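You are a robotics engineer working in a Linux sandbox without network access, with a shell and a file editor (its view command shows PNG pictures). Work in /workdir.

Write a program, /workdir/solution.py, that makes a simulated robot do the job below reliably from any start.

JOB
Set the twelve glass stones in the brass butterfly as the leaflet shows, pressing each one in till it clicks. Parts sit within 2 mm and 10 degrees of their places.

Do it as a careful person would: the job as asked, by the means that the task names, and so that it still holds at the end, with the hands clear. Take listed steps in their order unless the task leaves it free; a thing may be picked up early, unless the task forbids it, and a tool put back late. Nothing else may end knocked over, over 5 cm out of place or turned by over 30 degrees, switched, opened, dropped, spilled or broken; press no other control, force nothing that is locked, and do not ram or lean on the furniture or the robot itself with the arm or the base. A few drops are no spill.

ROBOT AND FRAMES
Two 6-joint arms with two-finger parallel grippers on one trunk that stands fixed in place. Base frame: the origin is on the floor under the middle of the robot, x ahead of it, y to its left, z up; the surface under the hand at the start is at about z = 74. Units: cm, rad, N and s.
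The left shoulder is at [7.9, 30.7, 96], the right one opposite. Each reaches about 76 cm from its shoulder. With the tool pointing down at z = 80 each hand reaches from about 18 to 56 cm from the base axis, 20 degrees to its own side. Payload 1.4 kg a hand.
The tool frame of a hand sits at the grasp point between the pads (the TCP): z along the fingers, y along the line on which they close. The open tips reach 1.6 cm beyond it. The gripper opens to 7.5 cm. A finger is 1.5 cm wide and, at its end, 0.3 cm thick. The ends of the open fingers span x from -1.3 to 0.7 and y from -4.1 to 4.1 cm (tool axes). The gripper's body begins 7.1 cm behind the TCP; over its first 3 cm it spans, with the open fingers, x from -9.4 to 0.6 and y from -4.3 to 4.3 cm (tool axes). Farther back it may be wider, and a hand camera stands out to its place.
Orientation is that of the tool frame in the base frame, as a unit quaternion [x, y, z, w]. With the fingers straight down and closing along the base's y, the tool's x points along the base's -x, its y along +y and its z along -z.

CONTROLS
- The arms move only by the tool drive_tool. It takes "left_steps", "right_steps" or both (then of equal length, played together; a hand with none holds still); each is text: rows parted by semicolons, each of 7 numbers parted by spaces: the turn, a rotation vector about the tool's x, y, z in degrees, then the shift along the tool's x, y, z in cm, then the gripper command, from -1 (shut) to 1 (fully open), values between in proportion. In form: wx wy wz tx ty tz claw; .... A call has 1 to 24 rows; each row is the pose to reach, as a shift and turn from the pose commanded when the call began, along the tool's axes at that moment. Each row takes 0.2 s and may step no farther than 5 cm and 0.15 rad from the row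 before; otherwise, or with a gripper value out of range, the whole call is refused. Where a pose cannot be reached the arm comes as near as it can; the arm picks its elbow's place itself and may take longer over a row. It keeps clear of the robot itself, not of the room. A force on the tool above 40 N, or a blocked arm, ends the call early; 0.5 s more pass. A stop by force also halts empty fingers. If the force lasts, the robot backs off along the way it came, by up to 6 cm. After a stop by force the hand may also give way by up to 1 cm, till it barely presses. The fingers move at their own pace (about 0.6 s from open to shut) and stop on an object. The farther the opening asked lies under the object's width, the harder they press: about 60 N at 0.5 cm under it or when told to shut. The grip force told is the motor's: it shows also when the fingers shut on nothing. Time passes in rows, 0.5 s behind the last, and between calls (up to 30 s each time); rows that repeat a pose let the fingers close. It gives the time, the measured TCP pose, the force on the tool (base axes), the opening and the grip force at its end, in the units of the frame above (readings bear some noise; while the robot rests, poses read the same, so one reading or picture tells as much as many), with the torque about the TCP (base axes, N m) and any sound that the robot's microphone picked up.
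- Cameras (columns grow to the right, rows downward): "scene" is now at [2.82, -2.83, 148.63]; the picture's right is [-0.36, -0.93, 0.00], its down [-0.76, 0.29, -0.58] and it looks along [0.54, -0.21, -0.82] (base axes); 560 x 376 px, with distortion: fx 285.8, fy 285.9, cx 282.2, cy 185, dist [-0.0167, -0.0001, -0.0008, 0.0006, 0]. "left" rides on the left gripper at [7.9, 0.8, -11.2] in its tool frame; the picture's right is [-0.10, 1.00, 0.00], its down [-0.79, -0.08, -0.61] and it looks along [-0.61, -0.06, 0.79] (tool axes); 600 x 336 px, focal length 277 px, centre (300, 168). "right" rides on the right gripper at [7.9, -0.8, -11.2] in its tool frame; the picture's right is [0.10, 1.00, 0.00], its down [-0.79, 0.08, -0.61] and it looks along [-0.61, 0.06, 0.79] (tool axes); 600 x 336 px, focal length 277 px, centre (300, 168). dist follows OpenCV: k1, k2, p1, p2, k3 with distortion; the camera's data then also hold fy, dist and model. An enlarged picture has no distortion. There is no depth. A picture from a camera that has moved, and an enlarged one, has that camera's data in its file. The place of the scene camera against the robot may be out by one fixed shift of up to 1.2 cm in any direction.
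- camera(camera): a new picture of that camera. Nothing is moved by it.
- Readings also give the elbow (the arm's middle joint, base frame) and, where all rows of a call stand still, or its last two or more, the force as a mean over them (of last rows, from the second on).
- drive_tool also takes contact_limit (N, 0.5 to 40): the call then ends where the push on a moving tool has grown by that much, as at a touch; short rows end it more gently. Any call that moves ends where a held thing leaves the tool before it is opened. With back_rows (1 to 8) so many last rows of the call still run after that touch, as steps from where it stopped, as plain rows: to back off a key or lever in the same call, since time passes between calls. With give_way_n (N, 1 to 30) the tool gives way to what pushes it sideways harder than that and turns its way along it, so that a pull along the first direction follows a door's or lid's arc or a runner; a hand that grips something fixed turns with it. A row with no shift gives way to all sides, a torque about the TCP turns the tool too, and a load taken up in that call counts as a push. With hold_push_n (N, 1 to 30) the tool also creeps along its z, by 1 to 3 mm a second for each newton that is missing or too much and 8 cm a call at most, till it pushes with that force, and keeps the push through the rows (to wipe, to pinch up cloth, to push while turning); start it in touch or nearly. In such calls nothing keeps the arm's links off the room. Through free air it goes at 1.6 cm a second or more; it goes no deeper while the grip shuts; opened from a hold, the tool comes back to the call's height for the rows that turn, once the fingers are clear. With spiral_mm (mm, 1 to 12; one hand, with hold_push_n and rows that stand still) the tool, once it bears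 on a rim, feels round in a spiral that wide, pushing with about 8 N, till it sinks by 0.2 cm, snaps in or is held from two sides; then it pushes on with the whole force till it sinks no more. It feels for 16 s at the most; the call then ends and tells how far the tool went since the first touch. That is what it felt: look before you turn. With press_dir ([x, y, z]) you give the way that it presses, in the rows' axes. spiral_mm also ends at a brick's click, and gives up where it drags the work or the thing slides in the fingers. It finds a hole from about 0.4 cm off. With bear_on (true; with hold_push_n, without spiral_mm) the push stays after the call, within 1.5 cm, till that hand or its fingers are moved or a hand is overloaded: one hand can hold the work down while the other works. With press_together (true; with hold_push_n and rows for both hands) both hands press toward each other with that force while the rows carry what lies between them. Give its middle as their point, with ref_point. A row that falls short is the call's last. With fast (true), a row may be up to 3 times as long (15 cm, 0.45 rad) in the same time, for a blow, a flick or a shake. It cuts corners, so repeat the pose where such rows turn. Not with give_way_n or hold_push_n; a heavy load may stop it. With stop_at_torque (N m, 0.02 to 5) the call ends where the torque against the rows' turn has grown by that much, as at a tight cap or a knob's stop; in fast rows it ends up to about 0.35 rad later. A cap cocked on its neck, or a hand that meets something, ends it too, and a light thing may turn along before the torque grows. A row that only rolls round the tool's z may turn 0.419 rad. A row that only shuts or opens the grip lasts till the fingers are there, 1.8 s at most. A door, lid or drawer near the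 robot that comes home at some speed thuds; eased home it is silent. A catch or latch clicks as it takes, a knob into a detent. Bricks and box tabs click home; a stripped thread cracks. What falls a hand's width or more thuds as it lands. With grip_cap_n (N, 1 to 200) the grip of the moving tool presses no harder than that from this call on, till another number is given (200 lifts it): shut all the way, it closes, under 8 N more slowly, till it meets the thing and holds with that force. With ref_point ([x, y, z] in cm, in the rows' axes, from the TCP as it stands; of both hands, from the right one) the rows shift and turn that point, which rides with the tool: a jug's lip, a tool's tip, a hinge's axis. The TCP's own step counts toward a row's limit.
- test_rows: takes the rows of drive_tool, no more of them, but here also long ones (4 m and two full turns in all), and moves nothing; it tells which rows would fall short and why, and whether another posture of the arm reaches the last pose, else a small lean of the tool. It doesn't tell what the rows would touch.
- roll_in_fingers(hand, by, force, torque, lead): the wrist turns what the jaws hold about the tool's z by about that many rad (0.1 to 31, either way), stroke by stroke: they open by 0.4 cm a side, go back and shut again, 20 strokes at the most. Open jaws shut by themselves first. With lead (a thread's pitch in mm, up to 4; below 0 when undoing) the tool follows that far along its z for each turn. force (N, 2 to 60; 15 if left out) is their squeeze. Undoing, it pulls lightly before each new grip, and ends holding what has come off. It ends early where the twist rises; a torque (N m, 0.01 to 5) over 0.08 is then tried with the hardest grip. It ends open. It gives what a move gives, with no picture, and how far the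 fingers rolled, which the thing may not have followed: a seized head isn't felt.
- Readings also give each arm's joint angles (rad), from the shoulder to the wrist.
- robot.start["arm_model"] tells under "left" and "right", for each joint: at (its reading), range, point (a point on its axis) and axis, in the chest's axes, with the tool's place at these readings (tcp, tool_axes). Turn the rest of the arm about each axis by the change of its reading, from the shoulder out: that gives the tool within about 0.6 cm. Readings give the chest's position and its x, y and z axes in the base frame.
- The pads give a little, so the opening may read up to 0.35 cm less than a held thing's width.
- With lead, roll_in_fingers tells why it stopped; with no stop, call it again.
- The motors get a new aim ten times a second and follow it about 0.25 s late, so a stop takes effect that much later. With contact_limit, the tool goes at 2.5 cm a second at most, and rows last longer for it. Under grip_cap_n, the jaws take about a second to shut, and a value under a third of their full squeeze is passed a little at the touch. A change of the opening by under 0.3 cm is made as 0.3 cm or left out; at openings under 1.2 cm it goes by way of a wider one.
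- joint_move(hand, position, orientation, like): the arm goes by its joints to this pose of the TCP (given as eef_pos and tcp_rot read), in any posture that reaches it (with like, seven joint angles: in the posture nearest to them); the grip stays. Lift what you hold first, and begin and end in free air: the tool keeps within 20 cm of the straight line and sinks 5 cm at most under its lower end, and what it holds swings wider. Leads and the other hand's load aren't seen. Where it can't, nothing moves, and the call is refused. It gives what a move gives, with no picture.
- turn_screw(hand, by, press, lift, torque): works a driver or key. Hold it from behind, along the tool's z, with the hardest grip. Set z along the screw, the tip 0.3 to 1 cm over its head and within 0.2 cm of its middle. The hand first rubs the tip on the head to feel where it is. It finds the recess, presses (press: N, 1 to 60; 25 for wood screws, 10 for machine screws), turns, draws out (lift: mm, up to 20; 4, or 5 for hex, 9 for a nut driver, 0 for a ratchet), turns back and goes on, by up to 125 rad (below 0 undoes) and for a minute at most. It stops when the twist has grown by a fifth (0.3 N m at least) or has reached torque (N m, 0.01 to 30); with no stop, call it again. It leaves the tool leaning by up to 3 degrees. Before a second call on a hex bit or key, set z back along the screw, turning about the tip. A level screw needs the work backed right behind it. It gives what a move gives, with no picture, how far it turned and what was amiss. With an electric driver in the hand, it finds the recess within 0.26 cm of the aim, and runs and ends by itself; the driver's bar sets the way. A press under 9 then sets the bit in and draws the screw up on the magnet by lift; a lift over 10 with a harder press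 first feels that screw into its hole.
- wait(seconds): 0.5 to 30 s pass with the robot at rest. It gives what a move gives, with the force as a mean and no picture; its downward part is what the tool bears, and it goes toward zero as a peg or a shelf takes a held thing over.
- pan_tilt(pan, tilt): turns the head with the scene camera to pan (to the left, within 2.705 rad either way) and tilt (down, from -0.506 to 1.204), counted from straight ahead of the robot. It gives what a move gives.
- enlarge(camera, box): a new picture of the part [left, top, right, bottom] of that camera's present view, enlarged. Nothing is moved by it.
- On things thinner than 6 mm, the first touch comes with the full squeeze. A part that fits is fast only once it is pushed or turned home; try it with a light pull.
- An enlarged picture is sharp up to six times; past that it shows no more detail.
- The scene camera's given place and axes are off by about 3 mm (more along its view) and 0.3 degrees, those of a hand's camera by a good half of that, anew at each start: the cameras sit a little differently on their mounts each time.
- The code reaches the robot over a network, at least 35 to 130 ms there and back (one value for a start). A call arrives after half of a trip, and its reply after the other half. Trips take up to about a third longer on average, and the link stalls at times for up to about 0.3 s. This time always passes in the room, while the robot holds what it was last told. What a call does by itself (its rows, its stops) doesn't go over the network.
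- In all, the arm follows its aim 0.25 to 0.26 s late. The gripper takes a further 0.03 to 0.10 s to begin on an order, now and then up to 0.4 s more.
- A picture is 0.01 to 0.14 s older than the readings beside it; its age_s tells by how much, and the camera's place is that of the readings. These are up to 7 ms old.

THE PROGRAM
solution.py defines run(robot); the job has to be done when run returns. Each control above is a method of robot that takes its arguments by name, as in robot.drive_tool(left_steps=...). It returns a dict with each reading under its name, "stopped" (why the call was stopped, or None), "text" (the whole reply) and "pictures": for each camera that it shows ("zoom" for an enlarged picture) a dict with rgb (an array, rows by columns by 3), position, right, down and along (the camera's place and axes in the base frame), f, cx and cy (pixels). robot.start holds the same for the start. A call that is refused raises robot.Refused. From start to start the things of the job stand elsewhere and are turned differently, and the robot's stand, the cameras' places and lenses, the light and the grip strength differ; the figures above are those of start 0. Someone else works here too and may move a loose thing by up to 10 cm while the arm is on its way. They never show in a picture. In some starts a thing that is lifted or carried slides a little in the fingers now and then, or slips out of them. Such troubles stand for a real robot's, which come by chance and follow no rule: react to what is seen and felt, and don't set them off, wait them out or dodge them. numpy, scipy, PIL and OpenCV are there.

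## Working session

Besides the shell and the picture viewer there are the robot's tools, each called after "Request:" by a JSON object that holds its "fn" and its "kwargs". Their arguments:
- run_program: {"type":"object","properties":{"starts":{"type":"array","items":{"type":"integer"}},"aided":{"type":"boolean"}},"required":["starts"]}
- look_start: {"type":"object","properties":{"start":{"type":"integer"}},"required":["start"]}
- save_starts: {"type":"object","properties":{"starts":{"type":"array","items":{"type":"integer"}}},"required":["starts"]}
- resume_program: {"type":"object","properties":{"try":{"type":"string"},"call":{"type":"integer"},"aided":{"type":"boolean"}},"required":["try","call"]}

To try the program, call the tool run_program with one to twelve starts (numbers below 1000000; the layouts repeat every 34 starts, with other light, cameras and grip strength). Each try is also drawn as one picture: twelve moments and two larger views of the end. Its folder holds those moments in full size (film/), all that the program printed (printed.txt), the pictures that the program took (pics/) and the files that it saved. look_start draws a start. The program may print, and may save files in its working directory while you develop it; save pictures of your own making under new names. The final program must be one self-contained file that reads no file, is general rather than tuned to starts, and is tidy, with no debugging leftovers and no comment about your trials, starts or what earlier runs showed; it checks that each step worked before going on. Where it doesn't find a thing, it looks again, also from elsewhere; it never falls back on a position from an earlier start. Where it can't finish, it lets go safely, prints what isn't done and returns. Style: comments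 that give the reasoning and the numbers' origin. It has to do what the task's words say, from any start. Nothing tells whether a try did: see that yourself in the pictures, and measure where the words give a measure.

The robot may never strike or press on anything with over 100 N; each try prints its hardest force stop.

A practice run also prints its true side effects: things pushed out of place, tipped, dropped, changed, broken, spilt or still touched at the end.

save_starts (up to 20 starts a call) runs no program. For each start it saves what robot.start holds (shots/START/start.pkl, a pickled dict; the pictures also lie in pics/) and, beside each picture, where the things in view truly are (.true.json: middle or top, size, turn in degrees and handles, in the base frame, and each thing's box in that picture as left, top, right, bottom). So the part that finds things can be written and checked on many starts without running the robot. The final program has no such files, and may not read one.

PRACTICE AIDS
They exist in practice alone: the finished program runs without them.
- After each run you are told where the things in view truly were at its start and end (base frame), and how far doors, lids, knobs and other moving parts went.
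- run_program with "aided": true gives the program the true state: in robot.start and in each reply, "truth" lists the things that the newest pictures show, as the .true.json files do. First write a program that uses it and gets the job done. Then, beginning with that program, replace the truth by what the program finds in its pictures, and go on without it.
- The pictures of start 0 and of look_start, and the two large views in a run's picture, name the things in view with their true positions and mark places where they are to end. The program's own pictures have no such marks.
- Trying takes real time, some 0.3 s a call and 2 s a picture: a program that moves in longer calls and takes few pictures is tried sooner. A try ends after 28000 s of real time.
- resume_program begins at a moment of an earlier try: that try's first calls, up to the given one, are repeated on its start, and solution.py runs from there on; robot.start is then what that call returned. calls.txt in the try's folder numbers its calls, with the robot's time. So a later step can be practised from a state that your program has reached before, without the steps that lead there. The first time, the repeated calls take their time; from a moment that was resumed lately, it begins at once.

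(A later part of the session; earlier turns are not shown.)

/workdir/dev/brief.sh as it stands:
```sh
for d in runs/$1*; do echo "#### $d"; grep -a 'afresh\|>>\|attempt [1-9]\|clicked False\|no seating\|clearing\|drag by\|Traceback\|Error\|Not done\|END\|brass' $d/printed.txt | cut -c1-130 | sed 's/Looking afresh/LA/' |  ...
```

Request:
{"fn": "run_program", "kwargs": {"starts": [3,5,27,31,32,33,19,29], "aided": true}}

```text
start 3: the program ran to its end; ended at 874 s after 572 calls; force stops 0; side effects: none; picture: runs/025_start3/film.png
truly, at the start (base frame, cm): brass butterfly middle [46.0, -6.2, 74.3], turned 178.0 degrees; oval purple stone middle [21.4, 1.5, 75.5], turned 34.0 degrees; long black stone middle [47.6, -12.9, 74.6], turned 2.0 degrees; large round blue stone middle [30.4, 13.7, 74.7], turned -49.0 degrees; large round blue stone middle [23.2, -17.0, 75.5], turned -75.0 degrees; square pink stone middle [50.2, -11.6, 75.3], turned -27.0 degrees; square pink stone middle [38.8, -2.2, 75.0], turned -58.0 degrees; medium round red stone middle [33.7, -19.6, 74.7], turned 81.0 degrees; medium round red stone middle [36.2, -15.3, 75.0], turned 85.0 degrees; six-sided green stone middle [47.3, 6.7, 74.7], turned -64.0 degrees; small round white stone middle [37.8, 5.7, 74.7], turned -164.0 degrees; small round white stone middle [47.8, -24.5, 74.7], turned 154.0 degrees; daisy figure middle [34.7, 22.5, 77.1], turned -90.0 degrees; cream candle middle [40.7, 22.5, 77.9], turned -90.0 degrees; brass candle holder middle [28.7, 22.5, 75.6], turned -90.0 degrees; fir figure middle [34.7, 27.8, 77.5], turned -90.0 degrees
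truly, at the end (base frame, cm): brass butterfly middle [45.4, -6.3, 74.3], turned -180.0 degrees; oval purple stone middle [45.4, -8.5, 75.0], turned 0.0 degrees; long black stone middle [45.4, -3.5, 75.0], turned 179.0 degrees; large round blue stone middle [40.2, -9.5, 75.0], turned -90.0 degrees; large round blue stone middle [50.6, -9.5, 75.0], turned -112.0 degrees; square pink stone middle [54.8, -12.5, 75.1], turned -89.0 degrees; square pink stone middle [36.2, -12.5, 75.1], turned -91.0 degrees; medium round red stone middle [36.1, -8.7, 75.0], turned 90.0 degrees; medium round red stone middle [54.7, -8.7, 75.0], turned 1.0 degrees; six-sided green stone middle [49.8, -2.7, 75.0], turned -60.0 degrees; six-sided green stone middle [41.0, -2.7, 75.0], turned 120.0 degrees; small round white stone middle [52.2, 0.4, 75.0], turned 180.0 degrees; small round white stone middle [38.6, 0.4, 75.0], turned -159.0 degrees; pink mailer left front ear middle [21.5, -57.8, 74.1], turned to -0.0 degrees (shut 90.0, open 0.0); pink mailer left wall top middle [29.7, -53.0, 74.1], turned to -0.0 degrees (shut 90.0, open 0.0); pink mailer left outer wall middle [29.7, -56.5, 74.1], turned to -0.0 degrees (shut 90.0, open 0.0)
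truly, parts that move: pink mailer left outer wall turns from 90 (shut) to 0 (open) degrees: -0 at the start, -0 to -0 on the way, -0 at the end; pink mailer left wall top turns from 90 (shut) to 0 (open) degrees: -0 at the start, -0 to -0 on the way, -0 at the end; pink mailer left inner wall turns from 90 (shut) to 0 (open) degrees: -0 at the start, -0 to -0 on the way, -0 at the end; pink mailer front wall turns from 90 (shut) to 0 (open) degrees: 0 at the start, 0 to 0 on the way, 0 at the end; pink mailer left front ear turns from 90 (shut) to 0 (open) degrees: -0 at the start, -0 to -0 on the way, -0 at the end; pink mailer left lid wing turns from 90 (shut) to 0 (open) degrees: 0 at the start, 0 to 0 on the way, 0 at the end
#547   sight 531 [0.03 0.03 0.14] [ 0.5 -0.  -0. ]
#547    drift [0.03 0.03 0.1 ]
#552    settled 4 [0.16 0.06 0.1 ] yaw 0.0
#553    worked [-0.36 -0.34  0.02]
#554    press 10 True [-1.2, -0.8, 11.9] [-0.48 -0.43 -0.23]
#555   attempt 0 clicked True
#562 butterfly 0.67 874 [45.73 -7.19 73.53] 179.91177232178876
#572 off home None
All twelve stones are set.
-------------------------------------------------------------------------------------------------------------------------------------------------------------------------------------------------------------------------------------------------------------------------------------------------------------------------------------------------------------------------------------------------------------------------------------------------------------------------------------------------------------------------------------------------------------------------------------------------------------------------------------------------------------------------------------------------------------------------------------------------------------------------------------------------------------------------------------------------------------------------------------------------------------------------------------------------------------------------------------------------------------------------------------------------------------------------------------------------------------------------------------------------------------------------------------------------------------------------------------------------------------------------------------------------------------------------------------------------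-----------------------------------------------------------------------------------------------------------------------------------------------------------------------------------------------------------------------------------------------------------------------------------------------------------------------------------------------------------------------------------------------------------------------------------------------------------------------------------------------------------------------------------------------------------------------------------------------------------------------------------------------------------------------------------------------------------------------------------------------------------------------------------------------------------------------------------
END done 12 calls 572 real 886 cpu 122

start 5: the program ran to its end; ended at 1027 s after 693 calls; force stops 0; side effects: none; picture: runs/025_start5/film.png
truly, at the start (base frame, cm): brass butterfly middle [55.5, 3.8, 74.3], turned -105.0 degrees; oval purple stone middle [61.6, -7.2, 75.1], turned -135.0 degrees; long black stone middle [57.9, -15.5, 74.7], turned 158.0 degrees; large round blue stone middle [27.3, -24.6, 75.1], turned -169.0 degrees; large round blue stone middle [53.2, -8.7, 74.7], turned -64.0 degrees; square pink stone middle [25.6, -16.4, 74.7], turned -101.0 degrees; square pink stone middle [31.5, 23.9, 74.7], turned 22.0 degrees; medium round red stone middle [27.7, -11.5, 75.0], turned 133.0 degrees; medium round red stone middle [45.7, -3.7, 74.9], turned -167.0 degrees; six-sided green stone middle [40.0, 14.5, 74.7], turned 55.0 degrees; six-sided green stone middle [27.7, -3.7, 75.1], turned 145.0 degrees; small round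 white stone middle [46.1, -15.0, 74.7], turned 22.0 degrees; small round white stone middle [53.9, -15.0, 74.7], turned -88.0 degrees; brass candle holder middle [38.7, 22.5, 75.6], turned -90.0 degrees; daisy figure middle [44.7, 22.5, 77.1], turned -90.0 degrees; brass candle holder middle [38.7, 27.8, 75.6], turned -90.0 degrees
truly, at the end (base frame, cm): brass butterfly middle [54.7, 3.3, 74.3], turned -104.0 degrees; oval purple stone middle [56.8, 2.8, 75.0], turned -104.0 degrees; long black stone middle [51.9, 4.0, 75.0], turned 76.0 degrees; large round blue stone middle [56.5, -2.5, 75.0], turned 53.0 degrees; large round blue stone middle [59.0, 7.6, 75.0], turned -59.0 degrees; square pink stone middle [58.4, -7.2, 75.1], turned -104.0 degrees; square pink stone middle [62.9, 10.9, 75.1], turned 75.0 degrees; medium round red stone middle [54.7, -6.3, 75.0], turned 99.0 degrees; medium round red stone middle [59.2, 11.8, 75.0], turned -149.0 degrees; six-sided green stone middle [52.2, 8.5, 75.0], turned 16.0 degrees; six-sided green stone middle [50.1, 0.0, 75.0], turned 15.0 degrees; small round white stone middle [49.8, 11.6, 75.0], turned 7.0 degrees; small round white stone middle [46.5, -1.6, 75.0], turned -81.0 degrees; pink mailer left front ear middle [31.5, -57.8, 74.1], turned to -0.0 degrees (shut 90.0, open 0.0); pink mailer front wall middle [31.4, -68.0, 74.1], turned to 0.0 degrees (shut 90.0, open 0.0); pink mailer left wall top middle [39.7, -53.0, 74.1], turned to -0.0 degrees (shut 90.0, open 0.0)
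truly, parts that move: pink mailer left outer wall turns from 90 (shut) to 0 (open) degrees: -0 at the start, -0 to -0 on the way, -0 at the end; pink mailer left inner wall turns from 90 (shut) to 0 (open) degrees: -0 at the start, -0 to -0 on the way, -0 at the end; pink mailer left front ear turns from 90 (shut) to 0 (open) degrees: -0 at the start, -0 to -0 on the way, -0 at the end; pink mailer front wall turns from 90 (shut) to 0 (open) degrees: 0 at the start, 0 to 0 on the way, 0 at the end; pink mailer left wall top turns from 90 (shut) to 0 (open) degrees: -0 at the start, -0 to -0 on the way, -0 at the end
 1.23 -0.  ] [-0.  -0.  -1.5]
#675   lag [ 1.09  0.91 -0.  ] [ 1.2   0.91 -1.5 ]
#676   lag [ 0.56  0.37 -0.  ] [ 2.29  1.82 -1.5 ]
#676   lag [ 0.56  0.37 -0.  ] [ 2.29  1.82 -1.5 ]
#676   lag [ 0.56  0.37 -0.  ] [ 2.29  1.82 -1.5 ]
#683 butterfly 0.57 702 [55.55  3.29 74.13] -104.05041422807997
#693 off home [-0.87 -0.42 -0.  ]
All twelve stones are set.
-----------------------------------------------------------------------------------------------------------------------------------------------------------------------------------------------------------------------------------------------------------------------------------------------------------------------------------------------------------------------------------------------------------------------------------------------------------------------------------------------------------------------------------------------------------------------------------------------------------------------------------------------------------------------------------------------------------------------------------------------------------------------------------------------------------------------------------------------------------------------------------------------------------------------------------------------------------------------------------------------------------------------------------------------------------------------------------------------------------------------------------------------------------------------------------------------------------------------------------------------------------------------------------------------------------------------------------------------------------------------------------------------------------------------------------------------------------------------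-------------------------------------------------------------------------------------------------------------------------------------------------------------------------------------------------------------------------------------------------------------------------------------------------------------------------------------------------------------------------------------------------------------------------------------------------------------------------------------------------------------------------------------------------------------------------------------------------------------------------------------------------------------------------------------------------------------
END done 12 calls 693 real 1030 cpu 135

start 27: the program ran to its end; ended at 1295 s after 795 calls; force stops 0; side effects: none; picture: runs/025_start27/film.png
truly, at the start (base frame, cm): brass butterfly middle [58.1, 4.8, 74.3], turned -84.0 degrees; oval purple stone middle [36.3, 4.3, 75.5], turned 155.0 degrees; long black stone middle [47.9, -1.5, 74.7], turned 164.0 degrees; large round blue stone middle [31.9, -8.7, 74.7], turned -131.0 degrees; large round blue stone middle [46.1, 25.3, 74.7], turned -22.0 degrees; square pink stone middle [53.8, -12.4, 74.7], turned -159.0 degrees; square pink stone middle [36.0, 24.8, 74.7], turned 107.0 degrees; medium round red stone middle [59.5, 19.7, 74.7], turned 76.0 degrees; medium round red stone middle [31.0, 10.0, 74.7], turned -165.0 degrees; six-sided green stone middle [47.2, 2.0, 74.7], turned -32.0 degrees; six-sided green stone middle [60.7, -16.2, 74.7], turned -98.0 degrees; small round white stone middle [63.7, -6.1, 75.0], turned -66.0 degrees; small round white stone middle [37.1, -11.5, 75.5], turned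 7.0 degrees; bracelet box middle [49.7, -29.5, 74.9], turned -4.0 degrees; beige bead board middle [39.7, 2.0, 74.4], turned -90.0 degrees; brass candle holder middle [43.7, 32.5, 75.6], turned -90.0 degrees
truly, at the end (base frame, cm): brass butterfly middle [56.9, 5.7, 74.3], turned -97.0 degrees; oval purple stone middle [59.0, 5.5, 75.0], turned -97.0 degrees; long black stone middle [54.1, 6.1, 75.0], turned -96.0 degrees; large round blue stone middle [59.4, 0.2, 75.0], turned -142.0 degrees; large round blue stone middle [60.6, 10.5, 75.0], turned -52.0 degrees; square pink stone middle [64.1, 14.2, 75.1], turned -97.0 degrees; square pink stone middle [61.9, -4.2, 75.1], turned 84.0 degrees; medium round red stone middle [60.3, 14.7, 75.0], turned -143.0 degrees; medium round red stone middle [58.1, -3.8, 75.0], turned 128.0 degrees; six-sided green stone middle [53.8, 10.5, 75.0], turned -96.0 degrees; six-sided green stone middle [52.7, 1.8, 75.0], turned -97.0 degrees; small round white stone middle [51.0, 13.3, 75.0], turned 151.0 degrees; small round white stone middle [49.4, -0.2, 75.0], turned 15.0 degrees; pink mailer front wall middle [36.4, -58.0, 74.1], turned to 0.0 degrees (shut 90.0, open 0.0); pink mailer left front ear middle [36.5, -47.8, 74.1], turned to -0.0 degrees (shut 90.0, open 0.0); pink mailer right front ear middle [36.5, -68.3, 74.1], turned to -0.0 degrees (shut 90.0, open 0.0)
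truly, parts that move: pink mailer left front ear turns from 90 (shut) to 0 (open) degrees: -0 at the start, -0 to -0 on the way, -0 at the end; pink mailer front wall turns from 90 (shut) to 0 (open) degrees: 0 at the start, 0 to 0 on the way, 0 at the end; pink mailer right front ear turns from 90 (shut) to 0 (open) degrees: -0 at the start, -0 to -0 on the way, -0 at the end; pink mailer left inner wall turns from 90 (shut) to 0 (open) degrees: -0 at the start, -0 to -0 on the way, -0 at the end; pink mailer left wall top turns from 90 (shut) to 0 (open) degrees: -0 at the start, -0 to -0 on the way, -0 at the end; pink mailer left outer wall turns from 90 (shut) to 0 (open) degrees: -0 at the start, -0 to -0 on the way, -0 at the end
]
#774    settled 2 [-0.05 -0.01  0.01] yaw -0.0
#775    worked [-0.    0.    0.06]
#776    press 10 False [1.8, 1.7, 12.2] [-0.1  -0.1  -0.13]
#777    press 16 True [-1.3, -1.1, 17.9] [-0.3  -0.16 -0.37]
#778   attempt 0 clicked True
#785 butterfly 0.67 857 [56.74  6.08 73.68] -97.01321120747923
#795 off home [-1.25  0.98  0.  ]
All twelve stones are set.
--------------------------------------------------------------------------------------------------------------------------------------------------------------------------------------------------------------------------------------------------------------------------------------------------------------------------------------------------------------------------------------------------------------------------------------------------------------------------------------------------------------------------------------------------------------------------------------------------------------------------------------------------------------------------------------------------------------------------------------------------------------------------------------------------------------------------------------------------------------------------------------------------------------------------------------------------------------------------------------------------------------------------------------------------------------------------------------------------------------------------------------------------------------------------------------------------------------------------------------------------------------------------------------------------------------------------------------------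----------------------------------------------------------------------------------------------------------------------------------------------------------------------------------------------------------------------------------------------------------------------------------------------------------------------------------------------------------------------------------------------------------------------------------------------------------------------------------------------------------------------------------------------------------------------------------------------------------------------------------------------------------------------------------------------------------------------------------------------------------------------------------------------------------------------------------------
END done 12 calls 795 real 1246 cpu 189

start 31: the program ran to its end; ended at 647 s after 438 calls; force stops 0; side effects: none; picture: runs/025_start31/film.png
truly, at the start (base frame, cm): brass butterfly middle [52.0, -8.4, 74.3], turned 102.0 degrees; oval purple stone middle [36.8, 3.8, 74.7], turned 176.0 degrees; long black stone middle [45.7, -13.9, 75.0], turned 76.0 degrees; large round blue stone middle [23.6, -30.3, 75.3], turned 150.0 degrees; large round blue stone middle [26.5, -19.8, 75.5], turned 4.0 degrees; square pink stone middle [23.9, -11.6, 75.5], turned -12.0 degrees; square pink stone middle [41.5, -36.3, 74.7], turned -47.0 degrees; medium round red stone middle [37.5, -14.5, 74.7], turned 110.0 degrees; medium round red stone middle [41.2, -2.7, 74.9], turned -43.0 degrees; six-sided green stone middle [41.1, -9.0, 74.7], turned 31.0 degrees; six-sided green stone middle [44.4, -29.5, 74.7], turned -134.0 degrees; small round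 white stone middle [36.8, -0.9, 74.7], turned -72.0 degrees; small round white stone middle [44.7, 9.0, 74.7], turned -31.0 degrees; bracelet box middle [39.7, -44.5, 74.9], turned -4.0 degrees; beige bead board middle [28.6, -12.0, 74.4], turned -92.0 degrees; brass candle holder middle [33.7, 17.5, 75.6], turned -90.0 degrees
truly, at the end (base frame, cm): brass butterfly middle [52.0, -8.7, 74.3], turned 101.0 degrees; oval purple stone middle [49.9, -9.1, 75.0], turned 102.0 degrees; long black stone middle [54.8, -8.1, 75.0], turned 102.0 degrees; large round blue stone middle [47.9, -4.2, 75.0], turned -101.0 degrees; large round blue stone middle [49.9, -14.4, 75.0], turned -34.0 degrees; square pink stone middle [44.1, -0.8, 75.1], turned -79.0 degrees; square pink stone middle [47.8, -19.0, 75.1], turned 11.0 degrees; medium round red stone middle [47.8, 0.0, 75.0], turned 102.0 degrees; medium round red stone middle [51.5, -18.3, 75.0], turned -56.0 degrees; six-sided green stone middle [56.4, -12.3, 75.0], turned 41.0 degrees; six-sided green stone middle [54.7, -3.7, 75.0], turned -78.0 degrees; small round white stone middle [59.9, -14.0, 75.0], turned -79.0 degrees; small round white stone middle [57.2, -0.7, 75.0], turned -56.0 degrees; pink mailer left front ear middle [26.5, -62.8, 74.1], turned to -0.0 degrees (shut 90.0, open 0.0); pink mailer left inner wall middle [34.7, -54.6, 74.1], turned to -0.0 degrees (shut 90.0, open 0.0); pink mailer left wall top middle [34.7, -58.0, 74.1], turned to -0.0 degrees (shut 90.0, open 0.0)
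truly, parts that move: pink mailer left inner wall turns from 90 (shut) to 0 (open) degrees: -0 at the start, -0 to -0 on the way, -0 at the end; pink mailer left wall top turns from 90 (shut) to 0 (open) degrees: -0 at the start, -0 to -0 on the way, -0 at the end; pink mailer left outer wall turns from 90 (shut) to 0 (open) degrees: -0 at the start, -0 to -0 on the way, -0 at the end; pink mailer left front ear turns from 90 (shut) to 0 (open) degrees: -0 at the start, -0 to -0 on the way, -0 at the end
#415   sight 336 [0.01 0.05 0.28] [ 0.2 -0.3 -0.1]
#415    drift [0.01 0.05 0.15]
#417    settled 1 [-0.01 -0.04 -0.05] yaw 0.0
#418    worked [-0.17  0.01 -0.  ]
#419    press 10 True [1.4, 1.0, 12.1] [-0.35  0.03 -0.33]
#420   attempt 0 clicked True
#428 butterfly 0.64 804 [52.35 -8.41 73.07] 101.40198831262248
#438 off home None
All twelve stones are set.
---------------------------------------------------------------------------------------------------------------------------------------------------------------------------------------------------------------------------------------------------------------------------------------------------------------------------------------------------------------------------------------------------------------------------------------------------------------------------------------------------------------------------------------------------------------------------------------------------------------------------------------------------------------------------------------------------------------------------------------------------------------------------------------------------------------------------------------------------------------------------------------------------------------------------------------------------------------------------------------------------------------------------------------------------------------------------------------------------------------------------------------------------------------------------------------------------------------------------------------------------------------------------------------------------------------------------------------------------------------------------------------------------------------------------------------------------------------------------------------------------------------------------------------------------------------------------------------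---------------------------------------------------------------------------------------------------------------------------------------------------------------------------------------------------------------------------------------------------------------------------------------------------------------------------------------------------------------------------------------------------------------------------------------------------------------------------------------------------------------------------------------------------------------------------------------------
END done 12 calls 438 real 701 cpu 86

start 32: the program ran to its end; ended at 759 s after 520 calls; force stops 0; side effects: none; picture: runs/025_start32/film.png
truly, at the start (base frame, cm): brass butterfly middle [49.5, -15.2, 74.3], turned -95.0 degrees; oval purple stone middle [44.1, 1.6, 74.7], turned 145.0 degrees; long black stone middle [24.2, -23.5, 75.5], turned 137.0 degrees; large round blue stone middle [47.7, -24.4, 74.9], turned 32.0 degrees; large round blue stone middle [39.0, -20.5, 74.9], turned -24.0 degrees; square pink stone middle [21.5, -12.2, 74.7], turned 77.0 degrees; square pink stone middle [28.3, -9.3, 75.5], turned 142.0 degrees; medium round red stone middle [38.0, 7.7, 74.7], turned -110.0 degrees; medium round red stone middle [52.8, -12.6, 75.3], turned 178.0 degrees; six-sided green stone middle [50.7, -6.4, 75.2], turned 18.0 degrees; six-sided green stone middle [22.0, 6.4, 74.7], turned -1.0 degrees; small round white stone middle [49.0, -19.0, 75.0], turned -39.0 degrees; small round white stone middle [50.1, -1.2, 74.7], turned -65.0 degrees; beige bead board middle [29.7, -13.0, 74.4], turned -90.0 degrees; daisy figure middle [39.7, 17.5, 77.1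], turned -90.0 degrees; brass candle holder middle [33.7, 17.5, 75.6], turned -90.0 degrees
truly, at the end (base frame, cm): brass butterfly middle [49.4, -15.5, 74.3], turned -94.0 degrees; oval purple stone middle [51.5, -15.6, 75.0], turned 86.0 degrees; long black stone middle [46.5, -15.2, 75.0], turned 85.0 degrees; large round blue stone middle [52.9, -10.5, 75.0], turned 40.0 degrees; large round blue stone middle [52.1, -20.9, 75.0], turned -27.0 degrees; square pink stone middle [54.8, -25.2, 75.1], turned -4.0 degrees; square pink stone middle [56.2, -6.7, 75.1], turned 86.0 degrees; medium round red stone middle [52.4, -6.4, 75.0], turned -117.0 degrees; medium round red stone middle [51.0, -24.9, 75.0], turned 108.0 degrees; six-sided green stone middle [46.1, -10.8, 75.0], turned 25.0 degrees; six-sided green stone middle [45.4, -19.6, 75.0], turned -34.0 degrees; small round white stone middle [42.1, -21.7, 75.0], turned -27.0 degrees; small round white stone middle [43.2, -8.2, 75.0], turned -73.0 degrees; pink mailer left front ear middle [26.5, -62.8, 74.1], turned to -0.0 degrees (shut 90.0, open 0.0); pink mailer left inner wall middle [34.7, -54.6, 74.1], turned to -0.0 degrees (shut 90.0, open 0.0); pink mailer left wall top middle [34.7, -58.0, 74.1], turned to -0.0 degrees (shut 90.0, open 0.0)
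truly, parts that move: pink mailer left inner wall turns from 90 (shut) to 0 (open) degrees: -0 at the start, -0 to -0 on the way, -0 at the end; pink mailer left wall top turns from 90 (shut) to 0 (open) degrees: -0 at the start, -0 to -0 on the way, -0 at the end; pink mailer left outer wall turns from 90 (shut) to 0 (open) degrees: -0 at the start, -0 to -0 on the way, -0 at the end; pink mailer left front ear turns from 90 (shut) to 0 (open) degrees: -0 at the start, -0 to -0 on the way, -0 at the end
ight 581 [ 0.11 -0.12 -0.04] [-0.  -0.1 -0.3]
#498    drift [ 0.11 -0.12  0.03]
#501    settled 2 [-0.09 -0.03 -0.09] yaw -0.2
#502    worked [0.02 0.03 0.03]
#503    press 10 True [1.4, -0.2, 11.9] [-0.1  -0.03 -0.13]
#504   attempt 0 clicked True
#510 butterfly 0.64 769 [ 48.53 -15.33  73.72] -94.42689772900322
#520 off home None
All twelve stones are set.
---------------------------------------------------------------------------------------------------------------------------------------------------------------------------------------------------------------------------------------------------------------------------------------------------------------------------------------------------------------------------------------------------------------------------------------------------------------------------------------------------------------------------------------------------------------------------------------------------------------------------------------------------------------------------------------------------------------------------------------------------------------------------------------------------------------------------------------------------------------------------------------------------------------------------------------------------------------------------------------------------------------------------------------------------------------------------------------------------------------------------------------------------------------------------------------------------------------------------------------------------------------------------------------------------------------------------------------------------------------------------------------------------------------------------------------------------------------------------------------------------------------------------------------------------------------------------------------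---------------------------------------------------------------------------------------------------------------------------------------------------------------------------------------------------------------------------------------------------------------------------------------------------------------------------------------------------------------------------------------------------------------------------------------------------------------------------------------------------------------------------------------------------------------------------------------------
END done 12 calls 520 real 814 cpu 97

start 33: the program ran to its end; ended at 716 s after 494 calls; force stops 0; side effects: none; picture: runs/025_start33/film.png
truly, at the start (base frame, cm): brass butterfly middle [48.4, -9.0, 74.3], turned 87.0 degrees; oval purple stone middle [37.2, -12.7, 74.7], turned 0.0 degrees; long black stone middle [39.0, 14.3, 74.7], turned -27.0 degrees; large round blue stone middle [53.8, 1.0, 74.9], turned 75.0 degrees; large round blue stone middle [42.3, -9.0, 75.1], turned 77.0 degrees; square pink stone middle [27.8, 7.8, 75.5], turned 112.0 degrees; square pink stone middle [50.5, -16.7, 75.0], turned -110.0 degrees; medium round red stone middle [55.9, -3.2, 75.4], turned -120.0 degrees; medium round red stone middle [22.5, 1.1, 74.7], turned 129.0 degrees; six-sided green stone middle [32.9, -7.6, 75.5], turned -109.0 degrees; six-sided green stone middle [21.8, -4.5, 74.7], turned 177.0 degrees; small round white stone middle [48.2, 11.5, 74.7], turned -102.0 degrees; small round white stone middle [41.4, -1.9, 75.1], turned 23.0 degrees; beige bead board middle [29.7, -3.0, 74.4], turned -90.0 degrees; daisy figure middle [39.7, 27.5, 77.1],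 turned -90.0 degrees; brass candle holder middle [33.7, 27.5, 75.6], turned -90.0 degrees
truly, at the end (base frame, cm): brass butterfly middle [48.2, -9.5, 74.3], turned 86.0 degrees; oval purple stone middle [46.1, -9.3, 75.0], turned 87.0 degrees; long black stone middle [51.1, -9.6, 75.0], turned -93.0 degrees; large round blue stone middle [45.4, -4.1, 75.0], turned 64.0 degrees; large round blue stone middle [44.7, -14.4, 75.0], turned 64.0 degrees; square pink stone middle [42.7, 0.2, 75.1], turned 85.0 degrees; square pink stone middle [41.5, -18.3, 75.1], turned -94.0 degrees; medium round red stone middle [45.3, -18.6, 75.0], turned -94.0 degrees; medium round red stone middle [46.5, 0.0, 75.0], turned -93.0 degrees; six-sided green stone middle [51.6, -14.1, 75.0], turned -154.0 degrees; six-sided green stone middle [52.2, -5.3, 75.0], turned -33.0 degrees; small round white stone middle [55.4, -3.1, 75.0], turned -117.0 degrees; small round white stone middle [54.5, -16.7, 75.0], turned -4.0 degrees; pink mailer left front ear middle [26.5, -52.8, 74.1], turned to -0.0 degrees (shut 90.0, open 0.0); pink mailer front wall middle [26.4, -63.0, 74.1], turned to 0.0 degrees (shut 90.0, open 0.0); pink mailer left outer wall middle [34.7, -51.5, 74.1], turned to -0.0 degrees (shut 90.0, open 0.0)
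truly, parts that move: pink mailer left front ear turns from 90 (shut) to 0 (open) degrees: -0 at the start, -0 to -0 on the way, -0 at the end; pink mailer front wall turns from 90 (shut) to 0 (open) degrees: 0 at the start, 0 to 0 on the way, 0 at the end; pink mailer left outer wall turns from 90 (shut) to 0 (open) degrees: -0 at the start, -0 to -0 on the way, -0 at the end; pink mailer left inner wall turns from 90 (shut) to 0 (open) degrees: -0 at the start, -0 to -0 on the way, -0 at the end; pink mailer left wall top turns from 90 (shut) to 0 (open) degrees: -0 at the start, -0 to -0 on the way, -0 at the end
41
#472   sight 323 [0.07 0.07 0.1 ] [-0.  -0.4  0.3]
#472    drift [0.07 0.07 0.18]
#473    settled 0 [0.08 0.03 0.09] yaw 0.2
#474    worked [-0.04  0.39 -0.07]
#475    press 10 True [3.3, -2.1, 11.8] [-0.23  0.34 -0.4 ]
#476   attempt 0 clicked True
#484 butterfly 0.62 873 [47.62 -8.95 74.31] 85.99558629296781
#494 off home None
All twelve stones are set.
---------------------------------------------------------------------------------------------------------------------------------------------------------------------------------------------------------------------------------------------------------------------------------------------------------------------------------------------------------------------------------------------------------------------------------------------------------------------------------------------------------------------------------------------------------------------------------------------------------------------------------------------------------------------------------------------------------------------------------------------------------------------------------------------------------------------------------------------------------------------------------------------------------------------------------------------------------------------------------------------------------------------------------------------------------------------------------------------------------------------------------------------------------------------------------------------------------------------------------------------------------------------------------------------------------------------------------------------------------------------------------------------------------------------------------------------------------------------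---------------------------------------------------------------------------------------------------------------------------------------------------------------------------------------------------------------------------------------------------------------------------------------------------------------------------------------------------------------------------------------------------------------------------------------------------------------------------------------------------------------------------------------------------------------------------------------------------------------------------------------------------------------------------------------------------------------
END done 12 calls 494 real 803 cpu 88

start 19: the program ran to its end; ended at 1035 s after 688 calls; force stops 0; side effects: none; picture: runs/025_start19/film.png
truly, at the start (base frame, cm): brass butterfly middle [55.3, -4.3, 74.3], turned 7.0 degrees; oval purple stone middle [45.2, -3.9, 75.4], turned -91.0 degrees; long black stone middle [53.4, -22.1, 74.7], turned 104.0 degrees; large round blue stone middle [32.9, 10.3, 74.7], turned -172.0 degrees; large round blue stone middle [32.0, 1.4, 75.5], turned -6.0 degrees; square pink stone middle [25.9, -8.4, 74.7], turned 110.0 degrees; square pink stone middle [36.6, -26.9, 75.5], turned -67.0 degrees; medium round red stone middle [43.5, 8.6, 74.7], turned 30.0 degrees; medium round red stone middle [42.1, -22.2, 74.7], turned -60.0 degrees; six-sided green stone middle [59.3, -15.5, 74.7], turned -116.0 degrees; six-sided green stone middle [50.9, -28.8, 74.7], turned 109.0 degrees; small round white stone middle [36.5, -44.3, 74.7], turned -63.0 degrees; small round white stone middle [51.4, -8.4, 75.0], turned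 130.0 degrees; brass candle holder middle [38.7, 17.5, 75.6], turned -90.0 degrees; daisy figure middle [44.7, 17.5, 77.1], turned -90.0 degrees; beige bead board middle [34.7, -13.0, 74.4], turned -90.0 degrees
truly, at the end (base frame, cm): brass butterfly middle [55.4, -4.8, 74.3], turned 6.0 degrees; oval purple stone middle [55.1, -2.7, 75.0], turned -174.0 degrees; long black stone middle [55.7, -7.6, 75.0], turned 7.0 degrees; large round blue stone middle [60.2, -1.1, 75.0], turned 119.0 degrees; large round blue stone middle [49.9, -2.2, 75.0], turned -61.0 degrees; square pink stone middle [64.0, 2.3, 75.1], turned 96.0 degrees; square pink stone middle [45.5, 0.3, 75.1], turned -85.0 degrees; medium round red stone middle [64.4, -1.5, 75.0], turned -16.0 degrees; medium round red stone middle [45.9, -3.4, 75.0], turned -62.0 degrees; six-sided green stone middle [60.1, -8.0, 75.0], turned -114.0 degrees; six-sided green stone middle [51.4, -8.9, 75.0], turned 126.0 degrees; small round white stone middle [62.8, -10.8, 75.0], turned -39.0 degrees; small round white stone middle [49.3, -12.2, 75.0], turned -151.0 degrees; pink mailer left front ear middle [31.5, -62.8, 74.1], turned to -0.0 degrees (shut 90.0, open 0.0); pink mailer left inner wall middle [39.7, -54.6, 74.1], turned to -0.0 degrees (shut 90.0, open 0.0); pink mailer left wall top middle [39.7, -58.0, 74.1], turned to -0.0 degrees (shut 90.0, open 0.0)
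truly, parts that move: pink mailer left inner wall turns from 90 (shut) to 0 (open) degrees: -0 at the start, -0 to -0 on the way, -0 at the end; pink mailer left wall top turns from 90 (shut) to 0 (open) degrees: -0 at the start, -0 to -0 on the way, -0 at the end; pink mailer left outer wall turns from 90 (shut) to 0 (open) degrees: -0 at the start, -0 to -0 on the way, -0 at the end; pink mailer left front ear turns from 90 (shut) to 0 (open) degrees: -0 at the start, -0 to -0 on the way, -0 at the end
-0.16  2.43 -0.  ] [-0.  -0.  -1.5]
#669   lag [-0.03  1.63 -0.  ] [-0.1  1.5 -1.5]
#670   lag [ 0.03  1.06 -0.  ] [-0.13  3.   -1.5 ]
#671   lag [ 0.19  0.19 -0.  ] [-0.09  4.06 -1.5 ]
#671   lag [ 0.19  0.19 -0.  ] [-0.09  4.06 -1.5 ]
#678 butterfly 0.65 794 [56.14 -4.48 73.09] 5.98529310875951
#688 off home [ 0.01 -0.51 -0.  ]
All twelve stones are set.
-----------------------------------------------------------------------------------------------------------------------------------------------------------------------------------------------------------------------------------------------------------------------------------------------------------------------------------------------------------------------------------------------------------------------------------------------------------------------------------------------------------------------------------------------------------------------------------------------------------------------------------------------------------------------------------------------------------------------------------------------------------------------------------------------------------------------------------------------------------------------------------------------------------------------------------------------------------------------------------------------------------------------------------------------------------------------------------------------------------------------------------------------------------------------------------------------------------------------------------------------------------------------------------------------------------------------------------------------------------------------------------------------------------------------------------------------------------------------------------------------------------------------------------------------------------------------------------------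-------------------------------------------------------------------------------------------------------------------------------------------------------------------------------------------------------------------------------------------------------------------------------------------------------------------------------------------------------------------------------------------------------------------------------------------------------------------------------------------------------------------------------------------------------------------------------------------
END done 12 calls 688 real 1068 cpu 134

start 29: the program ran to its end; ended at 987 s after 655 calls; force stops 0; side effects: none; picture: runs/025_start29/film.png
truly, at the start (base frame, cm): brass butterfly middle [53.9, -13.0, 74.3], turned -100.0 degrees; oval purple stone middle [45.0, -3.8, 74.8], turned 85.0 degrees; long black stone middle [41.5, 3.5, 74.7], turned -104.0 degrees; large round blue stone middle [38.3, -5.0, 75.5], turned 68.0 degrees; large round blue stone middle [27.1, -25.0, 75.5], turned 156.0 degrees; square pink stone middle [54.8, -20.3, 75.3], turned -59.0 degrees; square pink stone middle [42.7, -11.9, 74.7], turned 170.0 degrees; medium round red stone middle [44.8, -22.7, 74.7], turned -111.0 degrees; medium round red stone middle [58.0, -6.1, 75.4], turned 29.0 degrees; six-sided green stone middle [30.0, -13.2, 75.5], turned 92.0 degrees; six-sided green stone middle [29.5, -43.6, 74.7], turned 123.0 degrees; small round white stone middle [34.8, -36.5, 75.5], turned 36.0 degrees; small round white stone middle [35.3, -13.1, 75.5], turned -171.0 degrees; beige bead board middle [32.4, -21.8, 74.4], turned -91.0 degrees; bracelet box middle [44.7, -44.5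, 74.9], turned -4.0 degrees; brass candle holder middle [38.7, 17.5, 75.6], turned -90.0 degrees
truly, at the end (base frame, cm): brass butterfly middle [53.9, -13.5, 74.3], turned -102.0 degrees; oval purple stone middle [56.1, -14.0, 75.0], turned -102.0 degrees; long black stone middle [51.2, -13.0, 75.0], turned -103.0 degrees; large round blue stone middle [58.1, -9.1, 75.0], turned 56.0 degrees; large round blue stone middle [56.0, -19.3, 75.0], turned 101.0 degrees; square pink stone middle [61.9, -5.7, 75.1], turned -101.0 degrees; square pink stone middle [58.1, -23.9, 75.1], turned 170.0 degrees; medium round red stone middle [54.4, -23.1, 75.0], turned -124.0 degrees; medium round red stone middle [58.1, -4.9, 75.0], turned -12.0 degrees; six-sided green stone middle [51.3, -8.5, 75.0], turned 79.0 degrees; six-sided green stone middle [49.5, -17.1, 75.0], turned -42.0 degrees; small round white stone middle [46.0, -18.8, 75.0], turned 55.0 degrees; small round white stone middle [48.7, -5.5, 75.0], turned -169.0 degrees; pink mailer left front ear middle [31.5, -62.8, 74.1], turned to -0.0 degrees (shut 90.0, open 0.0); pink mailer left inner wall middle [39.7, -54.6, 74.1], turned to -0.0 degrees (shut 90.0, open 0.0); pink mailer left wall top middle [39.7, -58.0, 74.1], turned to -0.0 degrees (shut 90.0, open 0.0)
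truly, parts that move: pink mailer left front ear turns from 90 (shut) to 0 (open) degrees: -0 at the start, -0 to -0 on the way, -0 at the end; pink mailer left inner wall turns from 90 (shut) to 0 (open) degrees: -0 at the start, -0 to -0 on the way, -0 at the end; pink mailer left wall top turns from 90 (shut) to 0 (open) degrees: -0 at the start, -0 to -0 on the way, -0 at the end
46 -0.  ] [-0.  -0.  -1.5]
#636   lag [ 1.12  2.31 -0.  ] [ 0.67  1.34 -1.5 ]
#637   lag [ 0.63  1.4  -0.  ] [ 1.33  2.69 -1.5 ]
#638   lag [-0.07  0.05 -0.  ] [ 1.95  4.06 -1.5 ]
#638   lag [-0.07  0.05 -0.  ] [ 1.95  4.06 -1.5 ]
#645 butterfly 0.63 787 [ 54.01 -12.83  73.6 ] -101.57192257754048
#655 off home [ 0.05 -0.52 -0.  ]
All twelve stones are set.
--------------------------------------------------------------------------------------------------------------------------------------------------------------------------------------------------------------------------------------------------------------------------------------------------------------------------------------------------------------------------------------------------------------------------------------------------------------------------------------------------------------------------------------------------------------------------------------------------------------------------------------------------------------------------------------------------------------------------------------------------------------------------------------------------------------------------------------------------------------------------------------------------------------------------------------------------------------------------------------------------------------------------------------------------------------------------------------------------------------------------------------------------------------------------------------------------------------------------------------------------------------------------------------------------------------------------------------------------------------------------------------------------------------------------------------------------------------------------------------------------------------------------------------------------------------------------------------------------------------------------------------------------------------------------------------------------------------------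----------------------------------------------------------------------------------------------------------------------------------------------------------------------------------------------------------------------------------------------------------------------------------------------------------------------------------------------------------------------------------------------------------------------------------------------------------------
END done 12 calls 655 real 1043 cpu 157
```

```bash
cd /workdir && sh dev/brief.sh 025 | sed 's/#[0-9]* no seating inf;//g'; for r in 3 5 27 19 29; do echo "## $r"; grep -B3 "Looking afresh" runs/025_start$r/printed.txt | cut -c1-170; done
```

```text
#### runs/025_start19
#91 drag by black right cost 0.2;#189 drag by black right cost 0.0;#220 clearing white;#656 drag by black right cost 0.2;END done 12 calls 688 real 1068 cpu 134;
#### runs/025_start27
#107 drag by green right cost 0.9;LA: the pink stone is not where it was seen.;END done 12 calls 795 real 1246 cpu 189;
#### runs/025_start29
#69 drag by black right cost 0.4;#183 clearing red;#237 clearing pink;LA: the green stone is no longer where it was seen.;#619 drag by black right cost 0.4;END done 12 calls 655 real 1043 cpu 157;
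#### runs/025_start3
#138 clearing pink;#251 clearing red;LA: the green stone is no longer where it was seen.;END done 12 calls 572 real 886 cpu 122;
#### runs/025_start31
#185 clearing red;END done 12 calls 438 real 701 cpu 86;
#### runs/025_start32
#66 clearing red;#148 clearing white;#274 clearing green;LA: the red stone is not where it was seen.;END done 12 calls 520 real 814 cpu 97;
#### runs/025_start33
#55 clearing blue;#222 clearing white;END done 12 calls 494 real 803 cpu 88;
#### runs/025_start5
#66 drag by green right cost 0.9;#121 attempt 0 clicked False;#136 attempt 1 clicked False;LA: the black stone does not click in.;LA: the fingers did not take the blue stone squarely.;#664 drag by green right cost 0.9;END done 12 calls 693 real 1030 cpu 135;
## 3
#408    settled 0 [ 0.25 -0.03 -0.03] yaw 0.1
#409   again [0.43 0.08 0.11] tilt 31 score 0.06 colour 0.00
#409  found green [ 18.57 -22.63  74.15] tilt 76 score 0.24 rival 0.40 TRUE [50.2 -2.8 75. ] 0
Looking afresh: the green stone is no longer where it was seen.
## 5
#134    press 16 False [-4.7, -1.9, 18.6] [-0.61 -0.41 -0.16]
#135    press 22 False [-1.9, 0.1, 23.5] [-0.96 -0.55 -0.42]
#136   attempt 1 clicked False
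Looking afresh: the black stone does not click in.
--
#266   again [-0.04  0.04  0.02] tilt 21 score 1.01 colour 0.95
#268    settled 1 [ 0.01  0.01 -0.02] yaw 0.3
#269   width 0.00 [ 0.6  -0.08  0.35]
Looking afresh: the fingers did not take the blue stone squarely.
## 27
#389   attempt 0 clicked True
#392 == bezel 5 pink
#395  found pink [34.91 26.19 73.53] tilt 4 score 0.02 rival 0.40 TRUE [43.7 26.5 74.7] 0
Looking afresh: the pink stone is not where it was seen.
## 19
## 29
#448    settled 0 [0.2  0.07 0.1 ] yaw 0.1
#449   again [0.1  0.16 0.11] tilt 178 score 0.38 colour 0.10
#449  found green [ 29.42 -42.87  74.17] tilt 14 score 0.51 rival 0.44 TRUE [ 29.5 -43.6  74.7] 180
Looking afresh: the green stone is no longer where it was seen.
```

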